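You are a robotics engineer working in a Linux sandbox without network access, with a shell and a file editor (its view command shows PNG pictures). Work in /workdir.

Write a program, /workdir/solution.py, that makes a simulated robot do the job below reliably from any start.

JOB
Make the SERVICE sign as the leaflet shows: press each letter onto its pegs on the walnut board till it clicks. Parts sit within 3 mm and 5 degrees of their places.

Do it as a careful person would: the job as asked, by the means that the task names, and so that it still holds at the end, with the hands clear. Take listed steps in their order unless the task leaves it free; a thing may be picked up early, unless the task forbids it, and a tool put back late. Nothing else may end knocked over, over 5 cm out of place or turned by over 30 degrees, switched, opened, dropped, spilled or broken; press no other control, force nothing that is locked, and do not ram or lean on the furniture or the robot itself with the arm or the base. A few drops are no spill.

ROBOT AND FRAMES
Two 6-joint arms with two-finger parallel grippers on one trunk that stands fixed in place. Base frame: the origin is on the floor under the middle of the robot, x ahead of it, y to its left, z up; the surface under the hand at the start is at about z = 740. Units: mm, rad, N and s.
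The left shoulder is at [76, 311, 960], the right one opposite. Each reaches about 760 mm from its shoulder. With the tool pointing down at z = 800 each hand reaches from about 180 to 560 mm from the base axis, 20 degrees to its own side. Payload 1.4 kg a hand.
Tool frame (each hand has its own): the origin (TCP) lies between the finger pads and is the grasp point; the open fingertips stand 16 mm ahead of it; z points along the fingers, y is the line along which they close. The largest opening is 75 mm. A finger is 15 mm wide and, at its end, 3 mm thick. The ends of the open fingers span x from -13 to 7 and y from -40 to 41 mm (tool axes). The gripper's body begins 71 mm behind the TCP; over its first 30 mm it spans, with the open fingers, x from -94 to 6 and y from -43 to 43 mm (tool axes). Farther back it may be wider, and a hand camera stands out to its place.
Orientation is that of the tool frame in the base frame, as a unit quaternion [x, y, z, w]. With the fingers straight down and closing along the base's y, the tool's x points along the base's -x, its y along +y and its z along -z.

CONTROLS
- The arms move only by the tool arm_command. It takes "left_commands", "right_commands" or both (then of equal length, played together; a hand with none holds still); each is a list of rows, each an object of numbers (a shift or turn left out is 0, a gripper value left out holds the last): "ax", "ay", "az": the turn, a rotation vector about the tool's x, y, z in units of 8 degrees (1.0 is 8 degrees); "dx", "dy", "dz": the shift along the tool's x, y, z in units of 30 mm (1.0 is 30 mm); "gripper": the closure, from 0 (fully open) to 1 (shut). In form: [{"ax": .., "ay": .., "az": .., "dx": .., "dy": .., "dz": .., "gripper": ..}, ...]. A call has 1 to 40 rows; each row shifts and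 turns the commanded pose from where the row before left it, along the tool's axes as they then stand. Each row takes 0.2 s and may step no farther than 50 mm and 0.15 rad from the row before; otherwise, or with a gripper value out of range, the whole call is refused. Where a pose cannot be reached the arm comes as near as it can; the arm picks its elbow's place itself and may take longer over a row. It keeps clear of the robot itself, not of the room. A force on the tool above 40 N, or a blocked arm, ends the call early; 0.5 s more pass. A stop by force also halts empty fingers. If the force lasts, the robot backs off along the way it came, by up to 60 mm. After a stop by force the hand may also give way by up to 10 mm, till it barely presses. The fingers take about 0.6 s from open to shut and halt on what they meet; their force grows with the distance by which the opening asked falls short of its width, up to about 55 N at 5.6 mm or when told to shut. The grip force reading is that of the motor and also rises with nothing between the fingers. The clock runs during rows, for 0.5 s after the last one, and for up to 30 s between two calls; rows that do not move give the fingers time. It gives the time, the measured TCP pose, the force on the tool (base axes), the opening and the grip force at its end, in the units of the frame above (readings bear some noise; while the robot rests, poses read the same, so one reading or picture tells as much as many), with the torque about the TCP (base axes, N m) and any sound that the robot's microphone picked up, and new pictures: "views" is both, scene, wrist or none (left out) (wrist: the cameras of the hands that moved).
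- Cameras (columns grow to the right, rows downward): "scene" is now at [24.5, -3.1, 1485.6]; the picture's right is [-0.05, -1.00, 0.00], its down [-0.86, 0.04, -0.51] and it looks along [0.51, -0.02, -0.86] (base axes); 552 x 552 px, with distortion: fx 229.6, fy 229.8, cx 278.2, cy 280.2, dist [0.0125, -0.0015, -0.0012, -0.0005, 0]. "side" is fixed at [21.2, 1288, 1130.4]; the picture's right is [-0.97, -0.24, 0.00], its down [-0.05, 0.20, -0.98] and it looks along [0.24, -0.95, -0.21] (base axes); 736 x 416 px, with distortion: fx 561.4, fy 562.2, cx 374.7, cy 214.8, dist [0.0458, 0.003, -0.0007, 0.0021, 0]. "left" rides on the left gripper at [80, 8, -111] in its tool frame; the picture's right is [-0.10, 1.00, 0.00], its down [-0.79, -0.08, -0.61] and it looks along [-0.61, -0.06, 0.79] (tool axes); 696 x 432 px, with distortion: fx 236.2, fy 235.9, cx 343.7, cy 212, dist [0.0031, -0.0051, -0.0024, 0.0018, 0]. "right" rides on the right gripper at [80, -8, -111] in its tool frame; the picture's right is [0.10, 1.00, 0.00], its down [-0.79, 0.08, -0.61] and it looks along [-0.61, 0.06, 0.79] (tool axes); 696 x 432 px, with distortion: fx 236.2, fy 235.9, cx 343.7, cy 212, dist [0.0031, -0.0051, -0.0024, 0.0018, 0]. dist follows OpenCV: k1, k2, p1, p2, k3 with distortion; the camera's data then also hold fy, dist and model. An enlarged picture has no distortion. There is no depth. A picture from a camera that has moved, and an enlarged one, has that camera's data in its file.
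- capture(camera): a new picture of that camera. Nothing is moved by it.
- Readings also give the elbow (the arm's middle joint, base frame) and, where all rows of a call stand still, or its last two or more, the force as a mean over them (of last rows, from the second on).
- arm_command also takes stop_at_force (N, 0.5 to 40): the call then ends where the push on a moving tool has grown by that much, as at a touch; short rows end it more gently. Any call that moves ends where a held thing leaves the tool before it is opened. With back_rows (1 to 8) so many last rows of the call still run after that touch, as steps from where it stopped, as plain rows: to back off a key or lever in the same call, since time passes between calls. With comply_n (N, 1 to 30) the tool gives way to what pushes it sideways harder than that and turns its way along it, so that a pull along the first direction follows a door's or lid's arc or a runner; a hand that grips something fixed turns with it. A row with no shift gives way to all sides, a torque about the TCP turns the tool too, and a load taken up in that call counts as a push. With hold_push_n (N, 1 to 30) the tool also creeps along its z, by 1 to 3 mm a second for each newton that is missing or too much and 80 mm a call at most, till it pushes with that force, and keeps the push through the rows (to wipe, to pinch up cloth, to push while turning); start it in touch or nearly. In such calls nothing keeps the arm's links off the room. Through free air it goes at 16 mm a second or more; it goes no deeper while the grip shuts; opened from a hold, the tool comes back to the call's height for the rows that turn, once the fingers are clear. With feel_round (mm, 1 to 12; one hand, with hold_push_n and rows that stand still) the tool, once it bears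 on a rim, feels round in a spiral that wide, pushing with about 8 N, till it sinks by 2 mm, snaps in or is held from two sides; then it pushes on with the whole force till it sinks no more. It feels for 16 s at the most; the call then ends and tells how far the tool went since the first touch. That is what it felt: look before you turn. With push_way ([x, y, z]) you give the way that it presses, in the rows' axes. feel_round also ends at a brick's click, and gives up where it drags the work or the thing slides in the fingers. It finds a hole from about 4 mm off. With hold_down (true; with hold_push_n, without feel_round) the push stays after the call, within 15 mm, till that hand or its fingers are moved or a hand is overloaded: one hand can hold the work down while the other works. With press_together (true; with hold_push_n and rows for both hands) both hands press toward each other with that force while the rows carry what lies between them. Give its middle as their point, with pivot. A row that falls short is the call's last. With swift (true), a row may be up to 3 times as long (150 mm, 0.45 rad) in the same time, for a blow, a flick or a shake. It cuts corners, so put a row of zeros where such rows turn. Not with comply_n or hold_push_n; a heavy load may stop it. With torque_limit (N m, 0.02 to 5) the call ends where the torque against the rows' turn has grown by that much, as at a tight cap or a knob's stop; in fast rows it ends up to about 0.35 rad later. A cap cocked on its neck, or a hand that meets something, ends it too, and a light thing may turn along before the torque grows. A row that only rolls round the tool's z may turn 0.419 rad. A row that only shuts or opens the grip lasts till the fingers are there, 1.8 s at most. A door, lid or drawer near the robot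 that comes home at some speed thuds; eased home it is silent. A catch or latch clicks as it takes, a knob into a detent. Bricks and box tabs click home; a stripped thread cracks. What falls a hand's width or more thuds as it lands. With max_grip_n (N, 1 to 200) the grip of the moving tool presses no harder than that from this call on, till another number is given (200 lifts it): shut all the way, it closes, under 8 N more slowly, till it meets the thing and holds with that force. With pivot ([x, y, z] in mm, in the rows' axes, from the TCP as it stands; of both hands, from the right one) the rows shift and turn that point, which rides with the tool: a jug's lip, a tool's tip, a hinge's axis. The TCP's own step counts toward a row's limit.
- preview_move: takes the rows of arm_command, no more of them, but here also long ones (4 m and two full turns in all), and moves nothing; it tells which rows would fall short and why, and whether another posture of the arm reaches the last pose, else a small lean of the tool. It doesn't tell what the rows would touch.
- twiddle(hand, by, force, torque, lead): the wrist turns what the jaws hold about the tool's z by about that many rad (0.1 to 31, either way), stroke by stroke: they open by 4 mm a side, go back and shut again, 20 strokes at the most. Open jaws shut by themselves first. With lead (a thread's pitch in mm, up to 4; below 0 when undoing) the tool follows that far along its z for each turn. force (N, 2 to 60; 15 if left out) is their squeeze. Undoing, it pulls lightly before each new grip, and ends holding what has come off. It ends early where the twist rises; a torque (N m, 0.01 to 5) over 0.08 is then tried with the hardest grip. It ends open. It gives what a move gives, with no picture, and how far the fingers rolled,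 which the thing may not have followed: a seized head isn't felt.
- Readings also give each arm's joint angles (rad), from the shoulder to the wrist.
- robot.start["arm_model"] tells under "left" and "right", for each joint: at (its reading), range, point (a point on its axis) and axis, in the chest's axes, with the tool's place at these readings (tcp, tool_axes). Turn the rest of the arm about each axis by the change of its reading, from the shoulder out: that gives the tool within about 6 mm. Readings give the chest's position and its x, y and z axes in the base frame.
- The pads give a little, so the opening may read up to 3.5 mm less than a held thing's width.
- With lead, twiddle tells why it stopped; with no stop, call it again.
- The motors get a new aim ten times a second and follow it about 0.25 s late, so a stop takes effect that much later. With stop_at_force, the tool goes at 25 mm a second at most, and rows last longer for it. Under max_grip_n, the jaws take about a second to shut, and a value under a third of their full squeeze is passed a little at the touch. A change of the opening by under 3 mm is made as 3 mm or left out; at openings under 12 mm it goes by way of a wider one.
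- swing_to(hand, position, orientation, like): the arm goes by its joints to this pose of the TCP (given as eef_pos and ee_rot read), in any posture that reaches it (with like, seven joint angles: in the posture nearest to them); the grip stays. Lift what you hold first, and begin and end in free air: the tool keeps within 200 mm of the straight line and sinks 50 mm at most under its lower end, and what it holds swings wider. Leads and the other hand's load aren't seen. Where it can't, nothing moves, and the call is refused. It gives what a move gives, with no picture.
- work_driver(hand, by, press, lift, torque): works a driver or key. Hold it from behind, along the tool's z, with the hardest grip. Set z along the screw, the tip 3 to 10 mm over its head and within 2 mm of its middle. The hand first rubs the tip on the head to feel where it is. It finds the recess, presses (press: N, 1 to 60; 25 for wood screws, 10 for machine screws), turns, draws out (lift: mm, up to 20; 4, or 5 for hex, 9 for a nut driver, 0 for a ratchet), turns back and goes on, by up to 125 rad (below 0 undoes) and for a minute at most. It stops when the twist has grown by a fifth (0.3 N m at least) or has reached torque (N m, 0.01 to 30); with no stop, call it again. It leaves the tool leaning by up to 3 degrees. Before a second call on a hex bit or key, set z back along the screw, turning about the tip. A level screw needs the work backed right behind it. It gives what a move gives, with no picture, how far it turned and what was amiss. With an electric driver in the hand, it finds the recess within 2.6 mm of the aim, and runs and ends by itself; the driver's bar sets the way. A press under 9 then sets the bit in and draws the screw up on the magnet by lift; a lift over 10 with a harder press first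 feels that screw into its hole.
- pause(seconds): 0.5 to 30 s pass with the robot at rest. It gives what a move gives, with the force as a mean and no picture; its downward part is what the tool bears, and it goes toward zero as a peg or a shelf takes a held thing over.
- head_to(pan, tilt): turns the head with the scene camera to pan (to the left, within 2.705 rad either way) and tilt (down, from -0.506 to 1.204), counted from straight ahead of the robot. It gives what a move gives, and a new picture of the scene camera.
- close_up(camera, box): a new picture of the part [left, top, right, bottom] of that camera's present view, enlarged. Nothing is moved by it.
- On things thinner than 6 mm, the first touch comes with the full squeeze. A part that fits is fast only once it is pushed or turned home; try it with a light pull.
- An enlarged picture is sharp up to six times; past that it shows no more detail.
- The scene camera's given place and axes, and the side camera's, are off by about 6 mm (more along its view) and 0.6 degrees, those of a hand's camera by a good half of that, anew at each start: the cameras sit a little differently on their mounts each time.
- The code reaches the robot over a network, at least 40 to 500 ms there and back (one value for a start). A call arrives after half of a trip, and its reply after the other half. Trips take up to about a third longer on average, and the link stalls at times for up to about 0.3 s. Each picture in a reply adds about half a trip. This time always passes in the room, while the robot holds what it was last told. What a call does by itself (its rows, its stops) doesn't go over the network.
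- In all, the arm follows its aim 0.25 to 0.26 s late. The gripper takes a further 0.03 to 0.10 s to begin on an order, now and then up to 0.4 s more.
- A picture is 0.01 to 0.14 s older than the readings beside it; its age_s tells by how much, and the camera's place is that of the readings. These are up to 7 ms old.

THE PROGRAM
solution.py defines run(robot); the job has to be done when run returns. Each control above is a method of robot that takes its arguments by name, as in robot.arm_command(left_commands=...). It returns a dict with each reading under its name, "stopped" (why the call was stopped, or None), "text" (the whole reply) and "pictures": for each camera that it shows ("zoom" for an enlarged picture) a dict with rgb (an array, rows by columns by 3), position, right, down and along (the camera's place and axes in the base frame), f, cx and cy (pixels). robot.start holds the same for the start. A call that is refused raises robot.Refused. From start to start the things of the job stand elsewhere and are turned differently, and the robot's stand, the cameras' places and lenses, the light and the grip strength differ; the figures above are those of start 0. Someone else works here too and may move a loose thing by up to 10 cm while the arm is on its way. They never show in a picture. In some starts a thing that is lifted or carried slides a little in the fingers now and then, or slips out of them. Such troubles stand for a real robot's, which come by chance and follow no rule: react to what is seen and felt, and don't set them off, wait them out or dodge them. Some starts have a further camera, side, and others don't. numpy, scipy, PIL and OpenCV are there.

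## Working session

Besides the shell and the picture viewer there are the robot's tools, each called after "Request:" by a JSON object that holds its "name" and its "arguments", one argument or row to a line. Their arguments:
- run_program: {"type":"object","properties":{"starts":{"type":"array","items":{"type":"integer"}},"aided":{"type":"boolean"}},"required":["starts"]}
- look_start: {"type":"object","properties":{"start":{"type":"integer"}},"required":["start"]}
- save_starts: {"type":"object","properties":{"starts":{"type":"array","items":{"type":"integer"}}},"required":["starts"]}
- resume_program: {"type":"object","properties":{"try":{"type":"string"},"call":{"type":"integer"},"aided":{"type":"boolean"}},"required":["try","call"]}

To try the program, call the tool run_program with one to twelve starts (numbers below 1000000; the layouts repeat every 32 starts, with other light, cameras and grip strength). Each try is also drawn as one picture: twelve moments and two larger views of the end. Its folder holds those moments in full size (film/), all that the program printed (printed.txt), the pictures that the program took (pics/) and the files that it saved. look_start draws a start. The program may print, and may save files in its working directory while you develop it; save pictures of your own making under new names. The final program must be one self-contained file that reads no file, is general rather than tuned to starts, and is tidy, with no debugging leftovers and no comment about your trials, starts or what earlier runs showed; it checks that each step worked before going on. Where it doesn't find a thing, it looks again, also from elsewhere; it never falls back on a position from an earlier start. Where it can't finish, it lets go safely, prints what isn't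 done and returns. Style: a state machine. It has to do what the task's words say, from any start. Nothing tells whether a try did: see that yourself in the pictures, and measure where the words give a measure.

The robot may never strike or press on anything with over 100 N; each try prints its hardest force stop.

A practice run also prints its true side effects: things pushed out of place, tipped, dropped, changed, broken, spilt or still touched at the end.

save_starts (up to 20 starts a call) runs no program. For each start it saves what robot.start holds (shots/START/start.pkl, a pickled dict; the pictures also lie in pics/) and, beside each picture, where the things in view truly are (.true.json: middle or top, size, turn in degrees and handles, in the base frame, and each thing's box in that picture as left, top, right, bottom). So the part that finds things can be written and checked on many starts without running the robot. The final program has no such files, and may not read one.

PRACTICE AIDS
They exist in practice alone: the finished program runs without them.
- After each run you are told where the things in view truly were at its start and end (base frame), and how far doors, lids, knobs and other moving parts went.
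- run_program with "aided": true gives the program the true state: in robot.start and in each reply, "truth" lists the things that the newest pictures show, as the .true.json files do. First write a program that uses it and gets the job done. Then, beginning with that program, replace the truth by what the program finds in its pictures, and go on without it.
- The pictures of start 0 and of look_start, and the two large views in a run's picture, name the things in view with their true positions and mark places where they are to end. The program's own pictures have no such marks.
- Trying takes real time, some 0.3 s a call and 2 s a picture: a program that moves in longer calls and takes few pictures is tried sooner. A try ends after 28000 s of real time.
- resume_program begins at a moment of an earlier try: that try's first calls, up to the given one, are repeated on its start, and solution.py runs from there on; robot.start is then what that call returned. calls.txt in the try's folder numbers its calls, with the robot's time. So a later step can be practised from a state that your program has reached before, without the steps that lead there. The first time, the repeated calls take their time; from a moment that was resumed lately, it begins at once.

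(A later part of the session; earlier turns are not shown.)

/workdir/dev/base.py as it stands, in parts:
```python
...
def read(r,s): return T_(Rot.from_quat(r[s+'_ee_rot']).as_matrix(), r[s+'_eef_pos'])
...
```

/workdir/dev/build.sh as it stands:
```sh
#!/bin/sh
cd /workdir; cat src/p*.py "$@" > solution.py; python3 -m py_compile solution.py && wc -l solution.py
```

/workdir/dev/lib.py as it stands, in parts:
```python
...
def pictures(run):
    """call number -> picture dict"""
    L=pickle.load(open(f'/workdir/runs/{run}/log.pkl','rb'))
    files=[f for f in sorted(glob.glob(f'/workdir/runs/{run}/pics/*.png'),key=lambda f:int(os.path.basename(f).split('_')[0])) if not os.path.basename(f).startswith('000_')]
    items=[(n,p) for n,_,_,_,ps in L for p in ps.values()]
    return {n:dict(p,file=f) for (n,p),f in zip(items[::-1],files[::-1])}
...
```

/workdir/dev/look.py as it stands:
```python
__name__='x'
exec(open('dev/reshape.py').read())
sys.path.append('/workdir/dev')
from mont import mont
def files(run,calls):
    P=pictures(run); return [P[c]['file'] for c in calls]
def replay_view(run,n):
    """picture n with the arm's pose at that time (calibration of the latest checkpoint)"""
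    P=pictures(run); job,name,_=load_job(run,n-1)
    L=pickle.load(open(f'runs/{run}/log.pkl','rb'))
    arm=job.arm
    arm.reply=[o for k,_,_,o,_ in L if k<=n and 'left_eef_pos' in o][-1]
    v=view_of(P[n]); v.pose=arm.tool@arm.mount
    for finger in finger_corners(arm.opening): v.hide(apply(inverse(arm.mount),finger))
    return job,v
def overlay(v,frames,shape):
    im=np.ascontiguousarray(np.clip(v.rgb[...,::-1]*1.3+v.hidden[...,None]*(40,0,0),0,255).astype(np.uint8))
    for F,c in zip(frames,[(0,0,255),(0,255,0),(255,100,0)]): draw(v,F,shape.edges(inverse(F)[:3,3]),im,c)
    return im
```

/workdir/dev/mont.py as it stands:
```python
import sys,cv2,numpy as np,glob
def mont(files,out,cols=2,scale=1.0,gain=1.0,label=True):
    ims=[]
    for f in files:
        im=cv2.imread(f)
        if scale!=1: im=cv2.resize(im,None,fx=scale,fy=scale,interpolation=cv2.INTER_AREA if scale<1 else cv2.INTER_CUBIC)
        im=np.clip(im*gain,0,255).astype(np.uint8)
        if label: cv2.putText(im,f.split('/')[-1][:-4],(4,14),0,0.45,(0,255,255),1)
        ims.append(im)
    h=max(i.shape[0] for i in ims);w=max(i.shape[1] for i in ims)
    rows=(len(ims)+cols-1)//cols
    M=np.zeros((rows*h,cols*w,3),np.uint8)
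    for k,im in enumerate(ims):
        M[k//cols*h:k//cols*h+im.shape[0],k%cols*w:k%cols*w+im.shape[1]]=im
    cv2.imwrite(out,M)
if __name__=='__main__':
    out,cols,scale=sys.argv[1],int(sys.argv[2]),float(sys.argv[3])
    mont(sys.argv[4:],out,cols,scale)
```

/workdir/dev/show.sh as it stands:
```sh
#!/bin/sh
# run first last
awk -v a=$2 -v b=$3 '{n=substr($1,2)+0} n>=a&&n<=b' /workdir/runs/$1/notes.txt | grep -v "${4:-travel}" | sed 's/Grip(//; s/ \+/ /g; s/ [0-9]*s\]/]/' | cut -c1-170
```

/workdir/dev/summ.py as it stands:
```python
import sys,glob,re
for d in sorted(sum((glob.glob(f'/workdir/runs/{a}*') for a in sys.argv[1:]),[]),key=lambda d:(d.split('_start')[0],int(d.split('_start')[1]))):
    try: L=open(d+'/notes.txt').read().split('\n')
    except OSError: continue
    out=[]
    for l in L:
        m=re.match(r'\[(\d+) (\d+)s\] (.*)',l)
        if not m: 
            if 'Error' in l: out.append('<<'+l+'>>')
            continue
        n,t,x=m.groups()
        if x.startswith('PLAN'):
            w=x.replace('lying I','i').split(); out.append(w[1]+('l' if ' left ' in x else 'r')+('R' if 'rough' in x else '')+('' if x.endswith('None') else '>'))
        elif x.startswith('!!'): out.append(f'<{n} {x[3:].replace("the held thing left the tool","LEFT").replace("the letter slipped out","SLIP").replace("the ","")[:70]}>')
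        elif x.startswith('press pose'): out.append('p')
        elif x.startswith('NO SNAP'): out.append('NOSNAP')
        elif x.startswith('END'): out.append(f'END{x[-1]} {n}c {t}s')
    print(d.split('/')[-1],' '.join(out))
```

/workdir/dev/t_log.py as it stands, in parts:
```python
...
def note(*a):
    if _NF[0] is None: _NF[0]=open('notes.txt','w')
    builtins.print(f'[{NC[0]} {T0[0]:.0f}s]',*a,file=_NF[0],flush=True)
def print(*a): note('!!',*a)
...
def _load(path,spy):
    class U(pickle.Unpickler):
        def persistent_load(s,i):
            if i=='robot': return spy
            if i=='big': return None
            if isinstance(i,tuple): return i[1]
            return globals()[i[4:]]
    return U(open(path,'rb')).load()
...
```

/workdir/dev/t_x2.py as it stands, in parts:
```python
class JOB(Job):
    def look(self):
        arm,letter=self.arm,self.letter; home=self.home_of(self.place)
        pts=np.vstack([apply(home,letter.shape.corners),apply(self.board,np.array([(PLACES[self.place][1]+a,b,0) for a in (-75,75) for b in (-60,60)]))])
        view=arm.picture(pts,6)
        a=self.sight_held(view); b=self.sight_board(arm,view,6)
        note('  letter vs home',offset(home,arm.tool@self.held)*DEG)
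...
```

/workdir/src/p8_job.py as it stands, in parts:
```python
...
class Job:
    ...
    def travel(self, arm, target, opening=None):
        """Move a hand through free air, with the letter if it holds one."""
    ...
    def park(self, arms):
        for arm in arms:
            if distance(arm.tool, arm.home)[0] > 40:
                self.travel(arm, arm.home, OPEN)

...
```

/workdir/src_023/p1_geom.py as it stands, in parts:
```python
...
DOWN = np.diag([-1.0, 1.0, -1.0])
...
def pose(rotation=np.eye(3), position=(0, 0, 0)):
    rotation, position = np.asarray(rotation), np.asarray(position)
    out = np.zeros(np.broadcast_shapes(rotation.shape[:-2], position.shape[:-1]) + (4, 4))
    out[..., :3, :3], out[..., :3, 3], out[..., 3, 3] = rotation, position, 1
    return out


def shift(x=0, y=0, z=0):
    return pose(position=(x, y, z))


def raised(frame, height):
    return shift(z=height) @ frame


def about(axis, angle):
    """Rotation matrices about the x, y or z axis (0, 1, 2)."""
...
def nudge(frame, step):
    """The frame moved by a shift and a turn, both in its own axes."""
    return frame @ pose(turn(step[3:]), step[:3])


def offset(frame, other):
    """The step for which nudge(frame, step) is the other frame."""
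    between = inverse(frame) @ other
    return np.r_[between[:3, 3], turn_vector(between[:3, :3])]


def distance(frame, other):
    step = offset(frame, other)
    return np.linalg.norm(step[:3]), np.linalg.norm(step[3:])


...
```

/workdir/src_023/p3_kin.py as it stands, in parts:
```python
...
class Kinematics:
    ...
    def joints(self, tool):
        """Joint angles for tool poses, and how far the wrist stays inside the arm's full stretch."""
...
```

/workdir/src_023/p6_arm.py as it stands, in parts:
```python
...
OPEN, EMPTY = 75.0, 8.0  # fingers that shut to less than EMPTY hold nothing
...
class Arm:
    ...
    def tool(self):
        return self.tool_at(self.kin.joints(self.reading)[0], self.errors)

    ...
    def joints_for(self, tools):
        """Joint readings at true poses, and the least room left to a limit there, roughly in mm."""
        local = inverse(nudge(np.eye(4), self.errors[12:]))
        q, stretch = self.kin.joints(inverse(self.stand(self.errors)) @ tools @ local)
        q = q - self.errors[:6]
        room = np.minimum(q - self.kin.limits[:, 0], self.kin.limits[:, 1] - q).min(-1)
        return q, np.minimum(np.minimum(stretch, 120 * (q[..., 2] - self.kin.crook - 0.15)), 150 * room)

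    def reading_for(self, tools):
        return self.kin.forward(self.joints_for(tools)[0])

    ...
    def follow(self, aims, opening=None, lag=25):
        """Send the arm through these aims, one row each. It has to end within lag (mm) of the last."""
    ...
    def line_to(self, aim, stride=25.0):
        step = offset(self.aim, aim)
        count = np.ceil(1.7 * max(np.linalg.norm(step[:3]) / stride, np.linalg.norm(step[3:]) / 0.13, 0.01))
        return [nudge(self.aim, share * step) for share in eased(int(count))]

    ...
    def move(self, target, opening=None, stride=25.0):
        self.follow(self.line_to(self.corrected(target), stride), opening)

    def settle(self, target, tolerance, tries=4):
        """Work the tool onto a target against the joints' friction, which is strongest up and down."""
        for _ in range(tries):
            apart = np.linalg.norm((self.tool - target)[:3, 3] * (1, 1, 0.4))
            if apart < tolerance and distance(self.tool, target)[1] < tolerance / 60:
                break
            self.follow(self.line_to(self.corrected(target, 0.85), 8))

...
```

View /workdir/view/a.png

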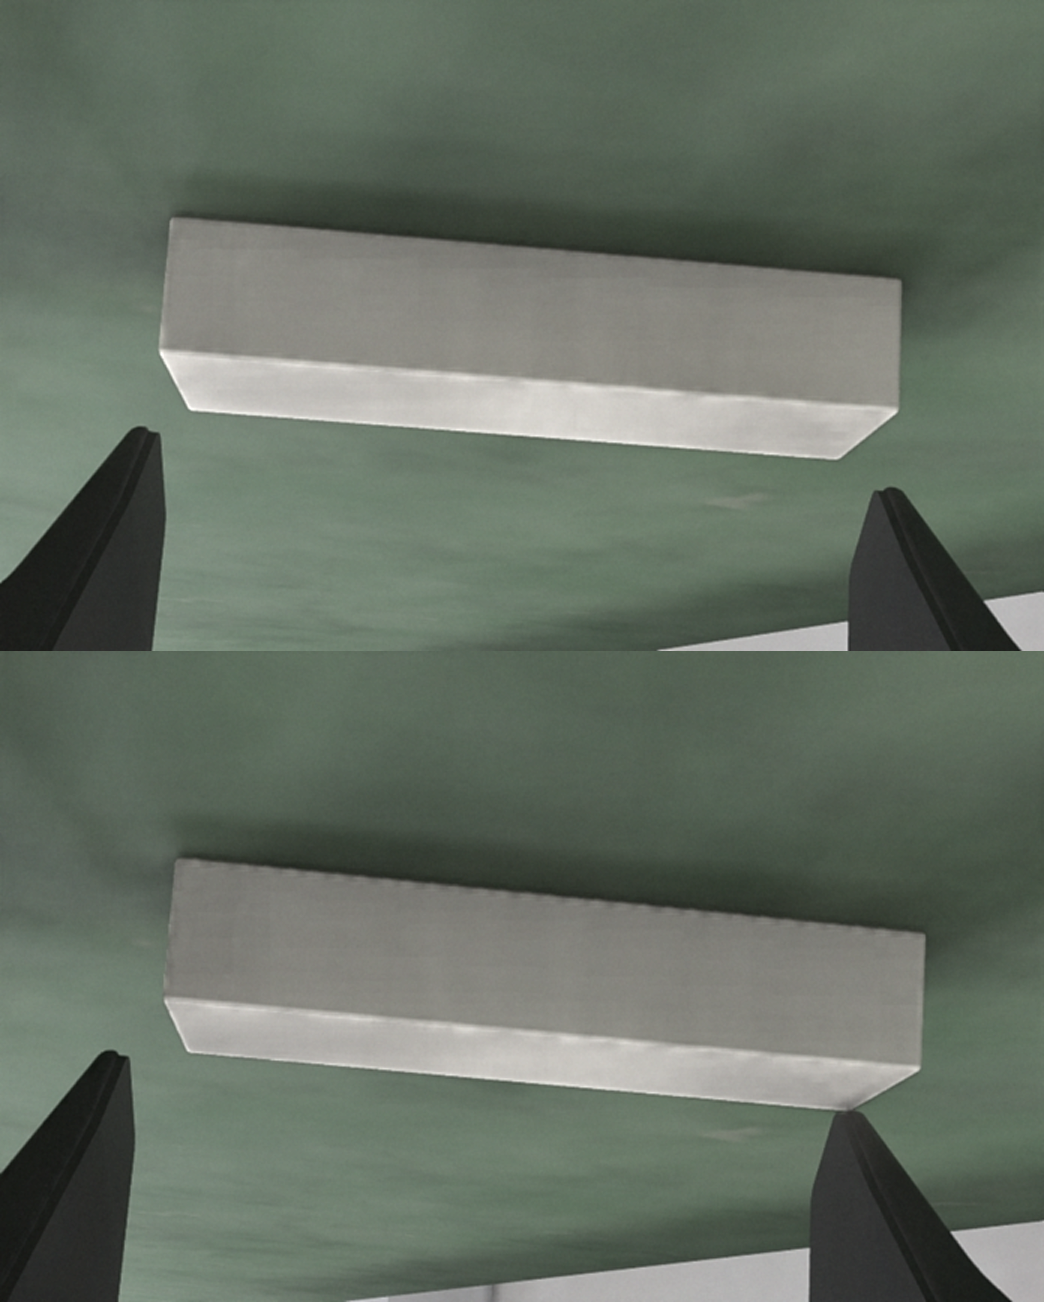

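```bash
cd /workdir && cat > dev/fric.py <<'EOF'
exec(open('dev/look.py').read())
def steps(run):
    d='runs/'+run; L=pickle.load(open(d+'/log.pkl','rb'))
    def rd(o,s): return pose(Rotation.from_quat(o[s+'_ee_rot']).as_matrix(),o[s+'_eef_pos'])
    job=_load(d+'/ck_0_survey.pkl',None)[0]; aim={a.side:a.aim for a in job.arms}; kin={a.side:a.kin for a in job.arms}
    for k,name,kw,o,_ in L:
        if name!='arm_command': continue
        s='left' if 'left_commands' in kw else 'right'
        for r in kw[s+'_commands']:
            aim[s]=nudge(aim[s],np.r_[30*r['dx'],30*r['dy'],30*r['dz'],radians([8*r['ax'],8*r['ay'],8*r['az']])])
        if o['stopped'] or 'out of reach' in o['text']: aim[s]=rd(o,s)
        yield k,s,np.degrees(kin[s].joints(aim[s])[0]),np.degrees(kin[s].joints(rd(o,s))[0]),o
if len(sys.argv)>3:
    prev={}
    for k,s,qa,q,o in steps(sys.argv[1]):
        if int(sys.argv[2])<=k<=int(sys.argv[3]): print(k,s[0],'moved',q-prev.get(s,q),'lead',qa-q,'F',o[s+'_contact_force'][2])
        prev[s]=q
    print(o[s+'_ee_rot'],o[s+'_eef_pos'],o[s+'_joint angles'])
EOF
python3 dev/fric.py 025_start83 345 358; python3 dev/fric.py 025_start83 244 257; python3 dev/fric.py 025_start83 28 56
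```

```text
346 r moved [122.84  24.9   12.48 -45.88 -19.27 -57.09] lead [ 0.04  0.63 -0.89  0.75 -0.28 -0.14] F -0.5
347 r moved [ 2.88  0.7   0.09 -0.52 -0.56 -1.3 ] lead [-0.01  0.51 -0.71  0.23 -0.17 -0.16] F 0.1
349 r moved [-10.77   3.29  10.04 -17.36 -24.23  -8.13] lead [ 0.01  0.27 -0.13 -0.12 -0.18  0.5 ] F 0.3
350 r moved [ 0.05  2.57  0.31 -2.85 -0.16  0.7 ] lead [ 0.    0.14 -0.1  -0.05 -0.19  0.35] F 1.3
352 r moved [ 0.2   0.54  0.03 -0.77 -0.25  0.12] lead [ 0.15  0.04 -0.25 -0.02 -0.07  0.5 ] F -0.4
353 r moved [ 0.06  0.1  -0.21  0.34 -0.    0.07] lead [ 0.26 -0.08 -0.18 -0.44  0.01  0.59] F 0.7
354 r moved [ 0.06 -0.15  0.55 -1.48 -0.01  0.32] lead [ 0.31 -0.03 -0.69  0.67  0.1   0.38] F -0.7
355 r moved [ 0.06  0.54 -0.65  0.91  0.01 -0.46] lead [ 0.33  0.07 -0.4  -0.02  0.18  0.67] F 0.5
356 r moved [ 0.05  0.08  0.26 -1.13 -0.08  0.65] lead [ 0.3   0.4  -0.4   0.23  0.35  0.26] F 0.9
357 r moved [ 0.05  0.08  0.05 -0.4  -0.17  0.1 ] lead [ 0.23  0.73 -0.42  0.68  0.67 -0.17] F 2.2
358 r moved [-0.22  0.1  -0.17  0.76 -0.11 -0.5 ] lead [ 0.38  0.77 -0.28  0.56  1.09 -0.09] F 3.3
[0.623, 0.782, -0.02, 0.033] [105.0, -526.0, 1002.7] [-1.377, -0.058, 0.0, 1.782, 1.342, 1.559, -0.031]
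244 l moved [ 0.09 -0.4  -0.29  0.68 -0.75  0.1 ] lead [-0.23 -0.27 -0.19  0.03 -0.4  -0.46] F -0.3
246 l moved [ -9.15   4.64   2.16  -1.88 -23.98 -11.24] lead [-0.44  0.5  -0.17 -0.14 -0.42 -0.22] F 0.9
247 l moved [-0.42  1.42  0.8  -2.55 -0.32  0.21] lead [-0.44  0.95 -0.68  0.43 -0.51 -0.62] F -0.4
249 l moved [-0.04  0.53  0.15 -1.   -0.69  0.59] lead [-0.13  0.68 -0.35  0.46 -0.2  -0.52] F 0.4
250 l moved [ 0.3   0.07  0.45 -0.22  0.11  0.01] lead [-0.12  0.43 -0.44  0.56 -0.11 -0.35] F 0.0
251 l moved [-0.01  0.   -0.01  0.09 -0.04  0.04] lead [-0.06  0.19 -0.47  0.53  0.05 -0.21] F 0.4
252 l moved [ 0.   -0.02 -0.01  0.03  0.    0.  ] lead [ 0.01 -0.03 -0.48  0.49  0.19 -0.07] F -0.2
253 l moved [-0.   -0.15 -0.02  0.27  0.08 -0.04] lead [ 0.07 -0.1  -0.49  0.19  0.26  0.11] F -0.6
254 l moved [ 0.2  -0.05 -0.03 -0.21  0.24  0.24] lead [-0.07 -0.14 -0.47  0.14  0.1   0.04] F -1.2
255 l moved [-0.05  0.07 -0.13 -0.1  -0.01  0.01] lead [-0.14  0.12 -0.22 -0.33 -0.03 -0.01] F -0.5
256 l moved [-0.05 -0.04  0.13 -0.46 -0.03  0.09] lead [-0.15  0.43 -0.12 -0.35 -0.12 -0.14] F -0.2
257 l moved [ 0.05 -0.06  0.23 -0.76 -0.04  0.1 ] lead [-0.22  0.82 -0.24  0.31 -0.19 -0.36] F 0.6
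[0.623, 0.782, -0.02, 0.033] [105.0, -526.0, 1002.7] [-1.377, -0.058, 0.0, 1.782, 1.342, 1.559, -0.031]
28 l moved [-0.08  0.17  0.39 -0.66 -0.05 -0.07] lead [ 0.05  0.6  -0.41  0.14  0.04 -0.08] F 0.7
29 l moved [ 0.13  0.69 -0.33 -0.11 -0.02  0.03] lead [ 0.13  0.35  0.11 -0.47  0.1  -0.01] F -0.4
30 l moved [ 0.    0.2   0.76 -1.32 -0.01  0.02] lead [ 0.23  0.3   0.11 -0.37  0.16  0.04] F 0.0
31 l moved [ 0.1   0.24  0.43 -0.93  0.04  0.11] lead [ 0.23  0.41  0.07 -0.16  0.18 -0.02] F 0.1
32 l moved [ 0.02  0.38  0.53 -0.66 -0.03  0.01] lead [ 0.22  0.45 -0.24  0.11  0.23 -0.07] F 0.6
33 l moved [ 0.04 -0.11  0.43 -0.22  0.04  0.04] lead [ 0.17  0.56 -0.67  0.33  0.19 -0.11] F 1.6
34 l moved [ 0.   -2.93 -5.42  9.04  0.12 -0.04] lead [ 0.12  0.07 -1.61  0.98  0.08 -0.16] F 0.0
35 l moved [-26.96 -32.2   55.65 -24.18   0.39   5.04] lead [-0.14 -0.47  0.1  -0.33  0.22  0.19] F -1.2
37 l moved [-0.16  1.95  1.28 -3.83  0.81 -0.15] lead [ 0.02  0.17 -0.01 -0.14  0.31 -0.3 ] F 0.5
38 l moved [ 0.06  0.5   0.29 -0.38  0.2  -0.59] lead [ 0.1   0.3  -0.31  0.23  0.2  -0.11] F -0.5
40 l moved [ 0.08  0.45  0.11 -0.14 -0.02 -0.15] lead [ 0.2   0.32 -0.44  0.17  0.2   0.07] F 0.1
41 l moved [ 0.1   0.29 -0.13 -0.01 -0.04 -0.05] lead [ 0.21  0.11 -0.43  0.1   0.23  0.28] F -0.4
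42 l moved [-0.   -0.12  0.05 -0.3  -0.07  0.12] lead [ 0.24  0.06 -0.5   0.32  0.33  0.36] F -1.4
43 l moved [ 0.13  0.26 -0.26  0.18  0.16  0.51] lead [ 0.14  0.16 -0.08 -0.31  0.26 -0.05] F 0.5
44 l moved [ 0.14  0.22  0.13 -0.53  0.3  -0.13] lead [-0.08  0.14  0.21 -0.49 -0.08 -0.28] F -0.3
45 l moved [-0.15 -0.03  0.79 -0.98 -0.3  -0.23] lead [-0.14  0.37 -0.19 -0.05 -0.1  -0.29] F 0.1
46 l moved [-0.07  0.46  0.25 -0.75 -0.17 -0.09] lead [-0.14  0.46 -0.61  0.59  0.02 -0.23] F -0.7
47 l moved [ 0.1   0.16 -0.1   0.23  0.19  0.11] lead [-0.24  0.29 -0.51  0.36 -0.17 -0.34] F -0.9
48 l moved [-0.15 -3.36 -2.1   5.94 -0.13 -0.05] lead [-0.11 -0.26 -0.69  0.61 -0.04 -0.31] F -1.1
50 l moved [ 0.69  2.57 -5.84  1.93  0.01  3.76] lead [ 0.43  0.45 -0.69  0.39  0.23  0.56] F 0.1
51 l moved [ 0.72  1.66 -0.15 -1.22  0.18  0.95] lead [ 0.13  0.32 -0.42  0.12  0.27  0.17] F 0.3
52 l moved [-0.24  0.39 -0.12 -0.06 -0.17 -0.02] lead [ 0.1   0.09  0.14 -0.55  0.48 -0.16] F 0.4
53 l moved [ 0.04  0.06  0.42 -1.04  0.33 -0.21] lead [ 0.01  0.06  0.41 -0.54  0.34 -0.29] F 0.2
54 l moved [ 0.05  0.01  0.47 -0.54  0.11  0.04] lead [-0.13  0.22  0.37 -0.41  0.13 -0.47] F 1.6
55 l moved [-0.11 -0.03  0.17 -0.24 -0.07 -0.21] lead [-0.15  0.53  0.28 -0.3   0.01 -0.45] F 3.7
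56 l moved [-0.14 -0.12  0.24 -0.26 -0.22 -0.01] lead [-0.04  0.95 -0.03  0.05  0.1  -0.43] F 3.5
[0.623, 0.782, -0.02, 0.033] [105.0, -526.0, 1002.7] [-1.377, -0.058, 0.0, 1.782, 1.342, 1.559, -0.031]
```

```bash
cd /workdir && cat > dev/fric2.py <<'EOF'
import sys; a=sys.argv[:]; sys.argv=a[:1]
exec(open('dev/fric.py').read())
prev=None
for k,s,qa,q,o in steps(a[1]):
    j=np.degrees(np.array(o[s+'_joint angles'])[[0,1,3,4,5,6]])
    if prev and int(a[2])<=k<=int(a[3]): print(k,s[0],'aim',qa-prev[0],'pose',q-prev[1],'joints',j-prev[2])
    prev=qa,q,j
EOF
python3 dev/fric2.py 025_start83 352 358; python3 dev/fric2.py 025_start83 28 33;  python3 dev/fric2.py 025_start83 40 47; python3 - <<'EOF'
import pickle
L=pickle.load(open('/workdir/runs/025_start83/log.pkl','rb'))
for k,n,kw,o,_ in L:
    if 353<=k<=356: print(k,[{a:round(b,4) for a,b in r.items()} for r in kw['right_commands']],o['right_eef_pos'],o['right_ee_rot'],o['t'])
EOF
```

```text
352 r aim [ 0.34  0.44 -0.12 -0.74 -0.13  0.28] pose [ 0.2   0.54  0.03 -0.77 -0.25  0.12] joints [ 0.29  0.46  0.   -0.69 -0.34  0.06]
353 r aim [ 0.17 -0.02 -0.15 -0.08  0.08  0.16] pose [ 0.06  0.1  -0.21  0.34 -0.    0.07] joints [0.   0.11 0.   0.   0.   0.23]
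354 r aim [ 0.12 -0.1   0.04 -0.37  0.08  0.11] pose [ 0.06 -0.15  0.55 -1.48 -0.01  0.32] joints [ 0.11 -0.11  0.29 -1.09  0.    0.11]
355 r aim [ 0.08  0.64 -0.36  0.22  0.09 -0.17] pose [ 0.06  0.54 -0.65  0.91  0.01 -0.46] joints [ 0.    0.52 -0.46  0.57  0.   -0.23]
356 r aim [ 0.03  0.41  0.26 -0.88  0.09  0.25] pose [ 0.05  0.08  0.26 -1.13 -0.08  0.65] joints [ 0.06  0.23  0.06 -0.57 -0.06  0.29]
357 r aim [-0.02  0.41  0.03  0.05  0.15 -0.34] pose [ 0.05  0.08  0.05 -0.4  -0.17  0.1 ] joints [ 0.    0.06  0.   -0.52 -0.23  0.11]
358 r aim [-0.07  0.14 -0.04  0.64  0.31 -0.42] pose [-0.22  0.1  -0.17  0.76 -0.11 -0.5 ] joints [-0.17  0.    0.    0.57 -0.11 -0.4 ]
28 l aim [ 0.15  0.36  0.33 -0.88 -0.    0.03] pose [-0.08  0.17  0.39 -0.66 -0.05 -0.07] joints [ 0.11  0.11  0.52 -0.8   0.    0.  ]
29 l aim [ 0.22  0.44  0.19 -0.72  0.04  0.1 ] pose [ 0.13  0.69 -0.33 -0.11 -0.02  0.03] joints [-0.11  0.63 -0.17 -0.23  0.    0.  ]
30 l aim [ 0.1   0.15  0.76 -1.23  0.06  0.07] pose [ 0.    0.2   0.76 -1.32 -0.01  0.02] joints [ 0.    0.17  0.69 -1.32  0.    0.  ]
31 l aim [ 0.1   0.34  0.38 -0.71  0.06  0.05] pose [ 0.1   0.24  0.43 -0.93  0.04  0.11] joints [-0.06  0.29  0.29 -0.8   0.   -0.11]
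32 l aim [ 0.01  0.42  0.22 -0.4   0.02 -0.05] pose [ 0.02  0.38  0.53 -0.66 -0.03  0.01] joints [ 0.    0.23  0.92 -0.86  0.    0.  ]
33 l aim [0. 0. 0. 0. 0. 0.] pose [ 0.04 -0.11  0.43 -0.22  0.04  0.04] joints [-0.23  0.    0.29 -0.23 -0.11 -0.11]
40 l aim [ 0.18  0.46 -0.03 -0.2  -0.02  0.04] pose [ 0.08  0.45  0.11 -0.14 -0.02 -0.15] joints [-0.23  0.52  0.23 -0.17 -0.06  0.11]
41 l aim [ 0.11  0.08 -0.12 -0.08 -0.01  0.16] pose [ 0.1   0.29 -0.13 -0.01 -0.04 -0.05] joints [-0.06  0.29 -0.23  0.    0.    0.  ]
42 l aim [ 0.03 -0.16 -0.01 -0.07  0.03  0.2 ] pose [-0.   -0.12  0.05 -0.3  -0.07  0.12] joints [ 0.    0.   -0.06 -0.23  0.06 -0.11]
43 l aim [ 0.03  0.36  0.16 -0.45  0.09  0.1 ] pose [ 0.13  0.26 -0.26  0.18  0.16  0.51] joints [ 0.    0.11  0.    0.   -0.06 -0.4 ]
44 l aim [-0.09  0.2   0.42 -0.71 -0.05 -0.36] pose [ 0.14  0.22  0.13 -0.53  0.3  -0.13] joints [-0.23  0.29  0.   -0.52 -0.23  0.11]
45 l aim [-0.21  0.21  0.39 -0.54 -0.32 -0.24] pose [-0.15 -0.03  0.79 -0.98 -0.3  -0.23] joints [ 0.11  0.    0.69 -0.86  0.11  0.17]
46 l aim [-0.07  0.54 -0.17 -0.11 -0.05 -0.03] pose [-0.07  0.46  0.25 -0.75 -0.17 -0.09] joints [ 0.    0.4   0.29 -0.69  0.11  0.  ]
47 l aim [0. 0. 0. 0. 0. 0.] pose [ 0.1   0.16 -0.1   0.23  0.19  0.11] joints [ 0.11  0.17 -0.11  0.17  0.    0.  ]
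353 [{'dx': -0.0396, 'dy': -0.0253, 'dz': 0.016, 'ax': 0.0072, 'ay': 0.0008, 'az': -0.0156}] [289.9, -19.2, 779.7] [0.753, -0.517, -0.334, -0.235] 603.9
354 [{'dx': -0.0355, 'dy': -0.0338, 'dz': 0.007, 'ax': 0.0277, 'ay': -0.0055, 'az': -0.0357}] [291.0, -17.8, 779.9] [0.753, -0.515, -0.332, -0.242] 604.9
355 [{'dx': 0.033, 'dy': 0.0055, 'dz': 0.0323, 'ax': -0.0217, 'ay': 0.0137, 'az': 0.0088}, {'dx': 0.0329, 'dy': 0.0054, 'dz': 0.0324, 'ax': -0.0217, 'ay': 0.0137, 'az': 0.0088}] [290.7, -17.7, 778.3] [0.754, -0.514, -0.333, -0.237] 606.1
356 [{'dx': 0.0336, 'dy': 0.0012, 'dz': 0.0295, 'ax': 0.0096, 'ay': 0.0013, 'az': 0.0048}, {'dx': 0.0336, 'dy': 0.0013, 'dz': 0.0295, 'ax': 0.0096, 'ay': 0.0013, 'az': 0.0048}] [291.5, -16.3, 778.0] [0.752, -0.515, -0.333, -0.241] 607.3
```

```bash
cd /workdir && cat > dev/t_y2.py <<'EOF'
class JOB(Job):
    def first(self):
        rng=np.random.default_rng(0)
        self.park(self.arms)
        res={}
        for arm,(x,y,head,pitch) in [(self.arms[1],(305,-30,20,44)),(self.arms[0],(519,360,30,44)),(self.arms[1],(580,-280,-10,20)),(self.arms[0],(430,100,0,0)),(self.arms[0],(370,240,60,-28))]:
            T=pose(about(2,radians(head))@about(1,-radians(pitch))@DOWN,(x,y,830))
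            if arm.joints_for(T)[1]<3: note('skip',x,y); continue
            self.travel(arm,raised(T,60),OPEN)
            for name,(gp,gr,rows,stride) in dict(A=(.9,.9,4,3),B=(.9,.2,4,3),C=(.5,.2,4,3),D=(.9,.2,1,3),E=(.5,.2,1,3),F=(.5,.2,100,3),G=(.5,.5,4,3)).items():
                for rep in range(3):
                    t=T@shift(*rng.uniform(-2,2,3))
                    arm.move(raised(t,50)); arm.move(raised(t,26)); arm.settle(raised(t,24),0.8,4)
                    errs=[]
                    for i in range(7):
                        h=arm.tool[2,3]-t[2,3]
                        step=offset(arm.reading,arm.reading_for(raised(t,h)))*np.r_[[gp]*3,[gr]*3]
                        aim=raised(nudge(arm.aim,step),-stride)
                        arm.follow(arm.line_to(aim,rows))
                        errs.append((*(arm.tool-t)[:3,3],np.degrees(distance(arm.tool,t)[1])))
                    res.setdefault(name,[]).append(errs)
            self.park([arm])
        for k,v in res.items():
            v=np.array(v); lat=np.hypot(v[...,0],v[...,1])
            builtins.print(k,'lateral rms per step',np.sqrt((lat**2).mean(0)),'all',np.sqrt((lat**2).mean()).round(2),'rot',v[...,3].mean().round(2),'drop',-np.diff(v[...,2]).mean(0))
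EOF
dev/build.sh dev/t_log.py dev/t_y2.py
```

```text
1749 solution.py
```

Request:
{"name": "run_program", "arguments": {
  "starts": [83,76,97]
}}

```text
start 83: the program ran to its end; ended at 798 s after 514 calls; force stops 0; side effects: none; picture: runs/028_start83/film.png
truly, at the start (base frame, mm): letter s middle [564.0, 418.0, 749.0], turned -58.0 degrees; letter e middle [407.0, 490.0, 749.0], turned 121.0 degrees; letter r middle [571.0, -177.0, 749.0], turned -88.0 degrees; letter v middle [288.0, -308.0, 749.0], turned -87.0 degrees; letter i middle [591.0, 326.0, 747.0], turned 179.0 degrees; letter c middle [398.0, 388.0, 749.0], turned 3.0 degrees; letter e middle [577.0, -319.0, 749.0], turned 169.0 degrees; letter f middle [412.0, -292.0, 749.0], turned -96.0 degrees
truly, at the end (base frame, mm): letter s middle [432.0, 207.0, 772.0], turned -90.0 degrees; letter e middle [432.0, 144.0, 772.0], turned -90.0 degrees; letter r middle [432.0, 81.0, 772.0], turned -90.0 degrees; letter v middle [432.0, 12.0, 772.0], turned -90.0 degrees; letter i middle [432.0, -39.0, 772.0], turned 90.0 degrees; letter c middle [432.0, -87.0, 772.0], turned -90.0 degrees; letter e middle [432.0, -149.0, 772.0], turned -90.0 degrees
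placed 7

start 76: the program ran to its end; ended at 1327 s after 747 calls; force stops 0; side effects: none; picture: runs/028_start76/film.png
truly, at the start (base frame, mm): letter s middle [530.0, 183.0, 749.0], turned 107.0 degrees; letter e middle [328.0, 191.0, 749.0], turned 20.0 degrees; letter r middle [559.0, -101.0, 749.0], turned -96.0 degrees; letter v middle [555.0, -595.0, 749.0], turned -90.0 degrees; letter i middle [341.0, 30.0, 747.0], turned 0.0 degrees; letter c middle [230.0, 207.0, 749.0], turned 100.0 degrees; letter e middle [557.0, -191.0, 749.0], turned 98.0 degrees; letter f middle [412.0, -442.0, 749.0], turned -96.0 degrees; letter l middle [565.0, 80.0, 749.0], turned -95.0 degrees
truly, at the end (base frame, mm): letter s middle [511.0, 21.0, 764.0], turned -120.0 degrees; letter e middle [432.0, -6.0, 772.0], turned -90.0 degrees; letter r middle [432.0, -69.0, 772.0], turned -90.0 degrees; letter v middle [432.0, -138.0, 772.0], turned -90.0 degrees; letter i middle [432.0, -189.0, 772.0], turned 90.0 degrees; letter c middle [432.0, -237.0, 772.0], turned -90.0 degrees; letter e middle [551.0, -348.0, 762.0], turned -76.0 degrees; letter f middle [412.0, -442.0, 749.0], turned -96.0 degrees
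placed 6

start 97: the program ran to its end; ended at 2813 s after 2084 calls; force stops 0; side effects: none; picture: runs/028_start97/film.png
truly, at the start (base frame, mm): letter s middle [589.0, -81.0, 749.0], turned 102.0 degrees; letter e middle [352.0, 163.0, 749.0], turned -84.0 degrees; letter r middle [408.0, -602.0, 749.0], turned -110.0 degrees; letter v middle [579.0, -279.0, 749.0], turned -111.0 degrees; letter i middle [289.0, -119.0, 747.0], turned 108.0 degrees; letter c middle [518.0, 339.0, 749.0], turned -102.0 degrees; letter e middle [318.0, -209.0, 749.0], turned 100.0 degrees; letter f middle [412.0, -492.0, 749.0], turned -96.0 degrees; letter l middle [565.0, 30.0, 749.0], turned -95.0 degrees
truly, at the end (base frame, mm): letter s middle [432.0, 7.0, 772.0], turned -90.0 degrees; letter e middle [432.0, -56.0, 772.0], turned -90.0 degrees; letter r middle [432.0, -119.0, 772.0], turned -90.0 degrees; letter v middle [432.0, -188.0, 772.0], turned -90.0 degrees; letter i middle [432.0, -239.0, 772.0], turned -90.0 degrees; letter c middle [573.0, -273.0, 749.0], turned 22.0 degrees; letter e middle [318.0, -209.0, 749.0], turned 100.0 degrees; letter f middle [412.0, -492.0, 749.0], turned -96.0 degrees
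placed 5
```

```bash
cd /workdir && python3 dev/summ.py 028 | cut -c1-1800; head -5 runs/028_start76/notes.txt; grep -h heard runs/028*/notes.txt | grep -v snap | cut -c1-150
```

```text
028_start76 <27 first: right arm: it fell short> Sl p Er p Rr <143 grasp: right arm: SLIP> Rr p Vr> <193 approach: V is not where it was> Vr <209 grasp: fingers do not get down beside V> Vr p il> il Il> Ir Ir p Cl> <388 set_down: left arm: SLIP> Cr p Er> <447 set_down: right arm: SLIP> Er <466 align: right arm: SLIP> <478 search: left arm: it fell short> <490 search: left arm: it fell short> <502 search: left arm: it fell short> <514 search: left arm: it fell short> <527 search: left arm: it fell short> <539 search: left arm: it fell short> <554 search: left arm: it fell short> <566 search: left arm: it fell short> <579 search: left arm: it fell short> <591 search: left arm: it fell short> <603 search: left arm: it fell short> <615 search: left arm: it fell short> <630 search: left arm: it fell short> <643 search: left arm: it fell short> <655 search: left arm: it fell short> <668 search: left arm: it fell short> <680 search: left arm: it fell short> <692 search: left arm: it fell short> <706 search: left arm: it fell short> <718 search: left arm: it fell short> <730 search: left arm: it fell short> <742 search: left arm: it fell short> END6 747c 1326s
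028_start83 <34 first: right arm: it fell short> Sl p El> El p Rr p Vr p il> il Il p Cl p <409 press: left arm: stopped in row 3 (left hand): arm was blocked (hand o> Cr> Cr p Er p END7 514c 798s
028_start97 <27 first: right arm: it fell short> Sr> Sl p El p Rr p Vr p ir Ir p Cl> Cr <343 align: right arm: SLIP> Cr <419 insert: C does not go onto its pegs> Cr <506 insert: C does not go onto its pegs> Cr <593 insert: C does not go onto its pegs> Cr <681 insert: C does not go onto its pegs> Cr <767 insert: C does not go onto its pegs> Cr <850 insert: C does not go onto its pegs> Cr <876 align: right arm: SLIP> CrR> Cr <970 insert: C does not go onto its pegs> Cr <1052 insert: C does not go onto its pegs> Cr <1136 insert: C does not go onto its pegs> Cr <1221 insert: C does not go onto its pegs> <1225 set_down: right arm: SLIP> Cr <1302 insert: C does not go onto its pegs> Cr <1387 insert: C does not go onto its pegs> Cr <1475 insert: C does not go onto its pegs> Cr <1563 insert: C does not go onto its pegs> Cr <1648 insert: C does not go onto its pegs> Cr <1729 insert: C does not go onto its pegs> Cr <1808 insert: C does not go onto its pegs> Cr <1892 insert: C does not go onto its pegs> Cr <1980 insert: C does not go onto its pegs> Cr <2069 insert: C does not go onto its pegs> END5 2084c 2813s
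[0 0s] travel left [ 120.   520.  1000.1] 26 63.8
[1 6s] travel right [ 120.  -520.  1000.1] 18 90.3
[2 10s] travel right [305. -30. 890.] 31 24.7
[27 42s] !! first: right arm: it fell short
[27 42s] travel right [ 120.  -520.  1000.1] 31 1.0
[104 186s]    >> None ['heard: pop']
```

View /workdir/runs/028_start97/film.png

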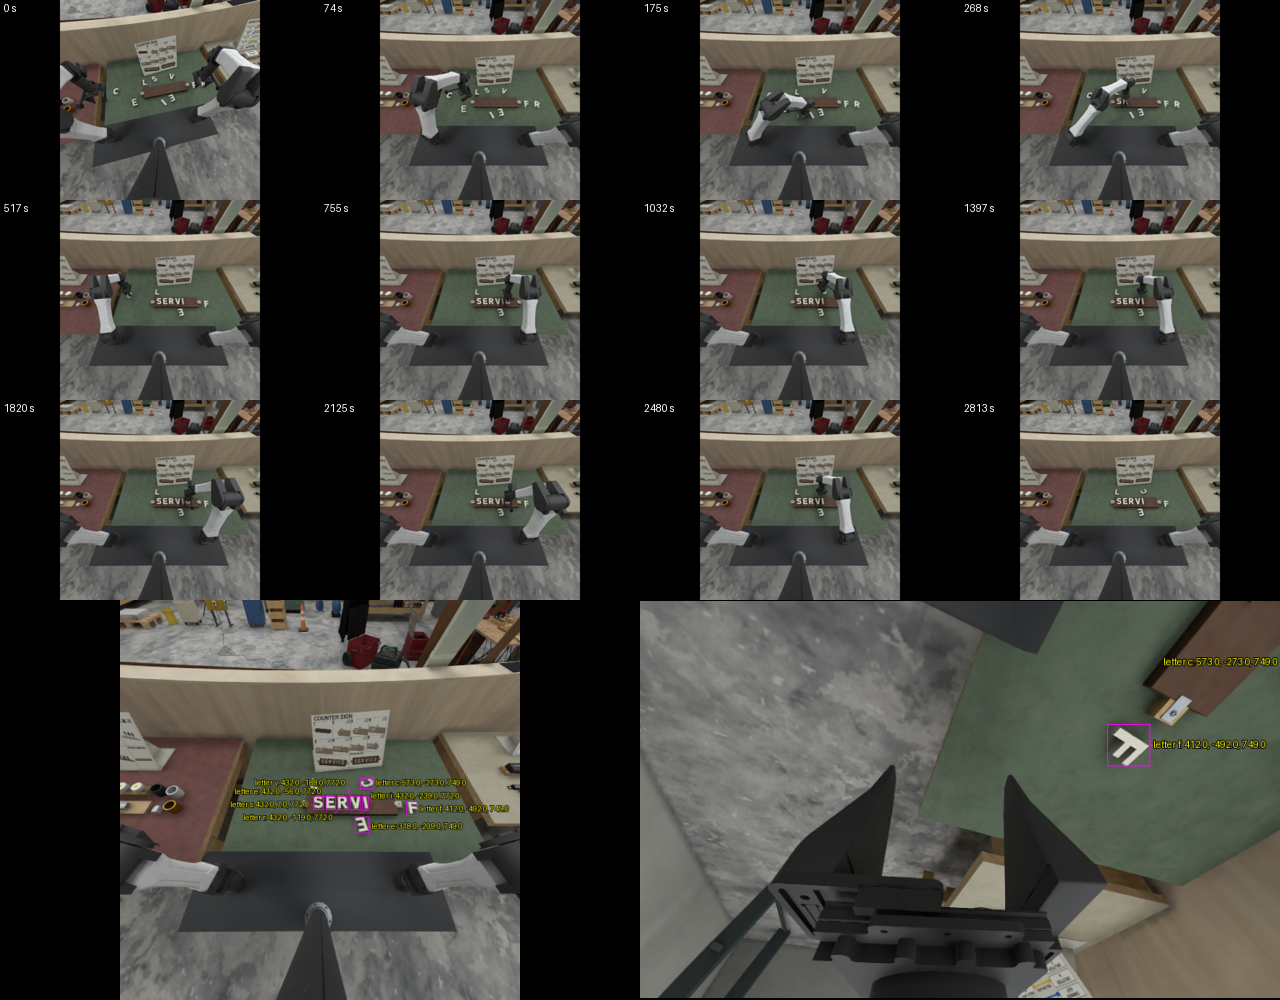

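```bash
cd /workdir && dev/show.sh 028_start97 340 356 sink | cut -c1-200; dev/show.sh 028_start76 100 106 sink | cut -c1-200;  dev/show.sh 028_start76 463 480 sink | cut -c1-200; python3 - <<'EOF'
exec(open('dev/look.py').read())
P=pictures('028_start97'); a=[n for n in sorted(P) if n>343][:7]; print(a,[P[n]['file'][-12:] for n in a])
Q=pictures('028_start76'); b=[n for n in sorted(Q) if n>466][:5]; print(b)
mont([P[a[3]]['file'],P[a[4]]['file'],Q[b[3]]['file'],Q[b[2]]['file']],'view/a.png',2,1.0)
EOF
```

```text
[341] shut 13.8 58.4 [ 0.41 -0.68 1.33 -0.01 -0.12 -0.43]
[342] travel right [ 438.38 -267.11 815.14] 18 0.7
[343] >> stopped in row 17 (right hand): the held thing left the tool; the commanded pose is now the measured one ['stopped in row 17 (right hand): the held thing left th
[343] !! align: right arm: the letter slipped out
[343] travel right [ 120. -519.9 1000. ] 23 12.7
[348] survey [ 439.56 -167.6 760.7 ] [('C', [282.0, -369.0, 759.0]), ('L', [572.0, 32.0, 759.0]), ('F', [420.0, -489.0, 759.0]), ('E', [326.0, -206.0, 759.0])]
[348] PLAN C [ 281.94 -369.06 759. ] 1.0 right x=-17.5, y=0, degrees=0, width=14, style='snug', gap=9.0) True 0 None
[348] travel right [ 278.6 -351.64 814. ] 18 29.0
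[350] letter C 1.0 0.96 [ 1.8 -0.34 -0.75 0.06 -0.16 0.57]
[352] letter C 0.99 0.93 [-0.07 -0.29 0.48 0.07 -0.2 0.01]
[102] shut 39.4 52.8 [0.31 0.63 0.87 0.1 0.01 0.12]
[103] travel right [436.83 -0.49 817.36] 26 4.0
[104] >> None ['heard: pop']
[105] held 0.54 0.58 [ 1.58 -4.33 4.5 -10.44 0.2 1.01]
[105] held 0.97 0.81 [ -0.05 -1.12 -15.33 -1.33 0.29 0.93]
[105] board 0.52 [-0.93 0.8 1.84 -0.14 0.16 -0.11]
[105] letter vs home [ 1.58 -5. 12.48 -1.64 -0.27 1.48]
[464] shut 39.6 52.8 [-0.93 0.94 -0.21 -0.21 0.16 0.3 ]
[465] travel right [ 438.79 -293.84 817.93] 30 7.0
[466] >> stopped in row 12 (right hand): the held thing left the tool; the commanded pose is now the measured one ['stopped in row 12 (right hand): the held thing left th
[466] !! align: right arm: the letter slipped out
[466] travel right [ 120. -520. 1000.1] 24 20.5
[471] survey [ 441.66 -116.69 760.7 ] [('L', [575.0, 83.0, 759.0]), ('F', [422.0, -439.0, 759.0])]
[471] travel left [290. 110. 880.] 26 67.3
[473] travel left [300. 440. 880.] 17 68.2
[475] travel left [480. 450. 880.] 10 48.4
[477] travel left [490. 130. 880.] 13 2.5
[478] >> None ['left hand out of reach, approached as far as the arm can: row 9 (row 9: joint 4 at its end (1 is at the shoulder); short by 12.0 mm and 0.017 rad)']
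[478] !! search: left arm: it fell short
[478] travel left [ 120. 520. 1000.1] 28 2.5
[345, 346, 347, 348, 350, 352, 361] ['90_scene.png', '391_zoom.png', '392_zoom.png', '393_zoom.png', '395_zoom.png', '397_zoom.png', '406_zoom.png']
[468, 469, 470, 471, 473]
```

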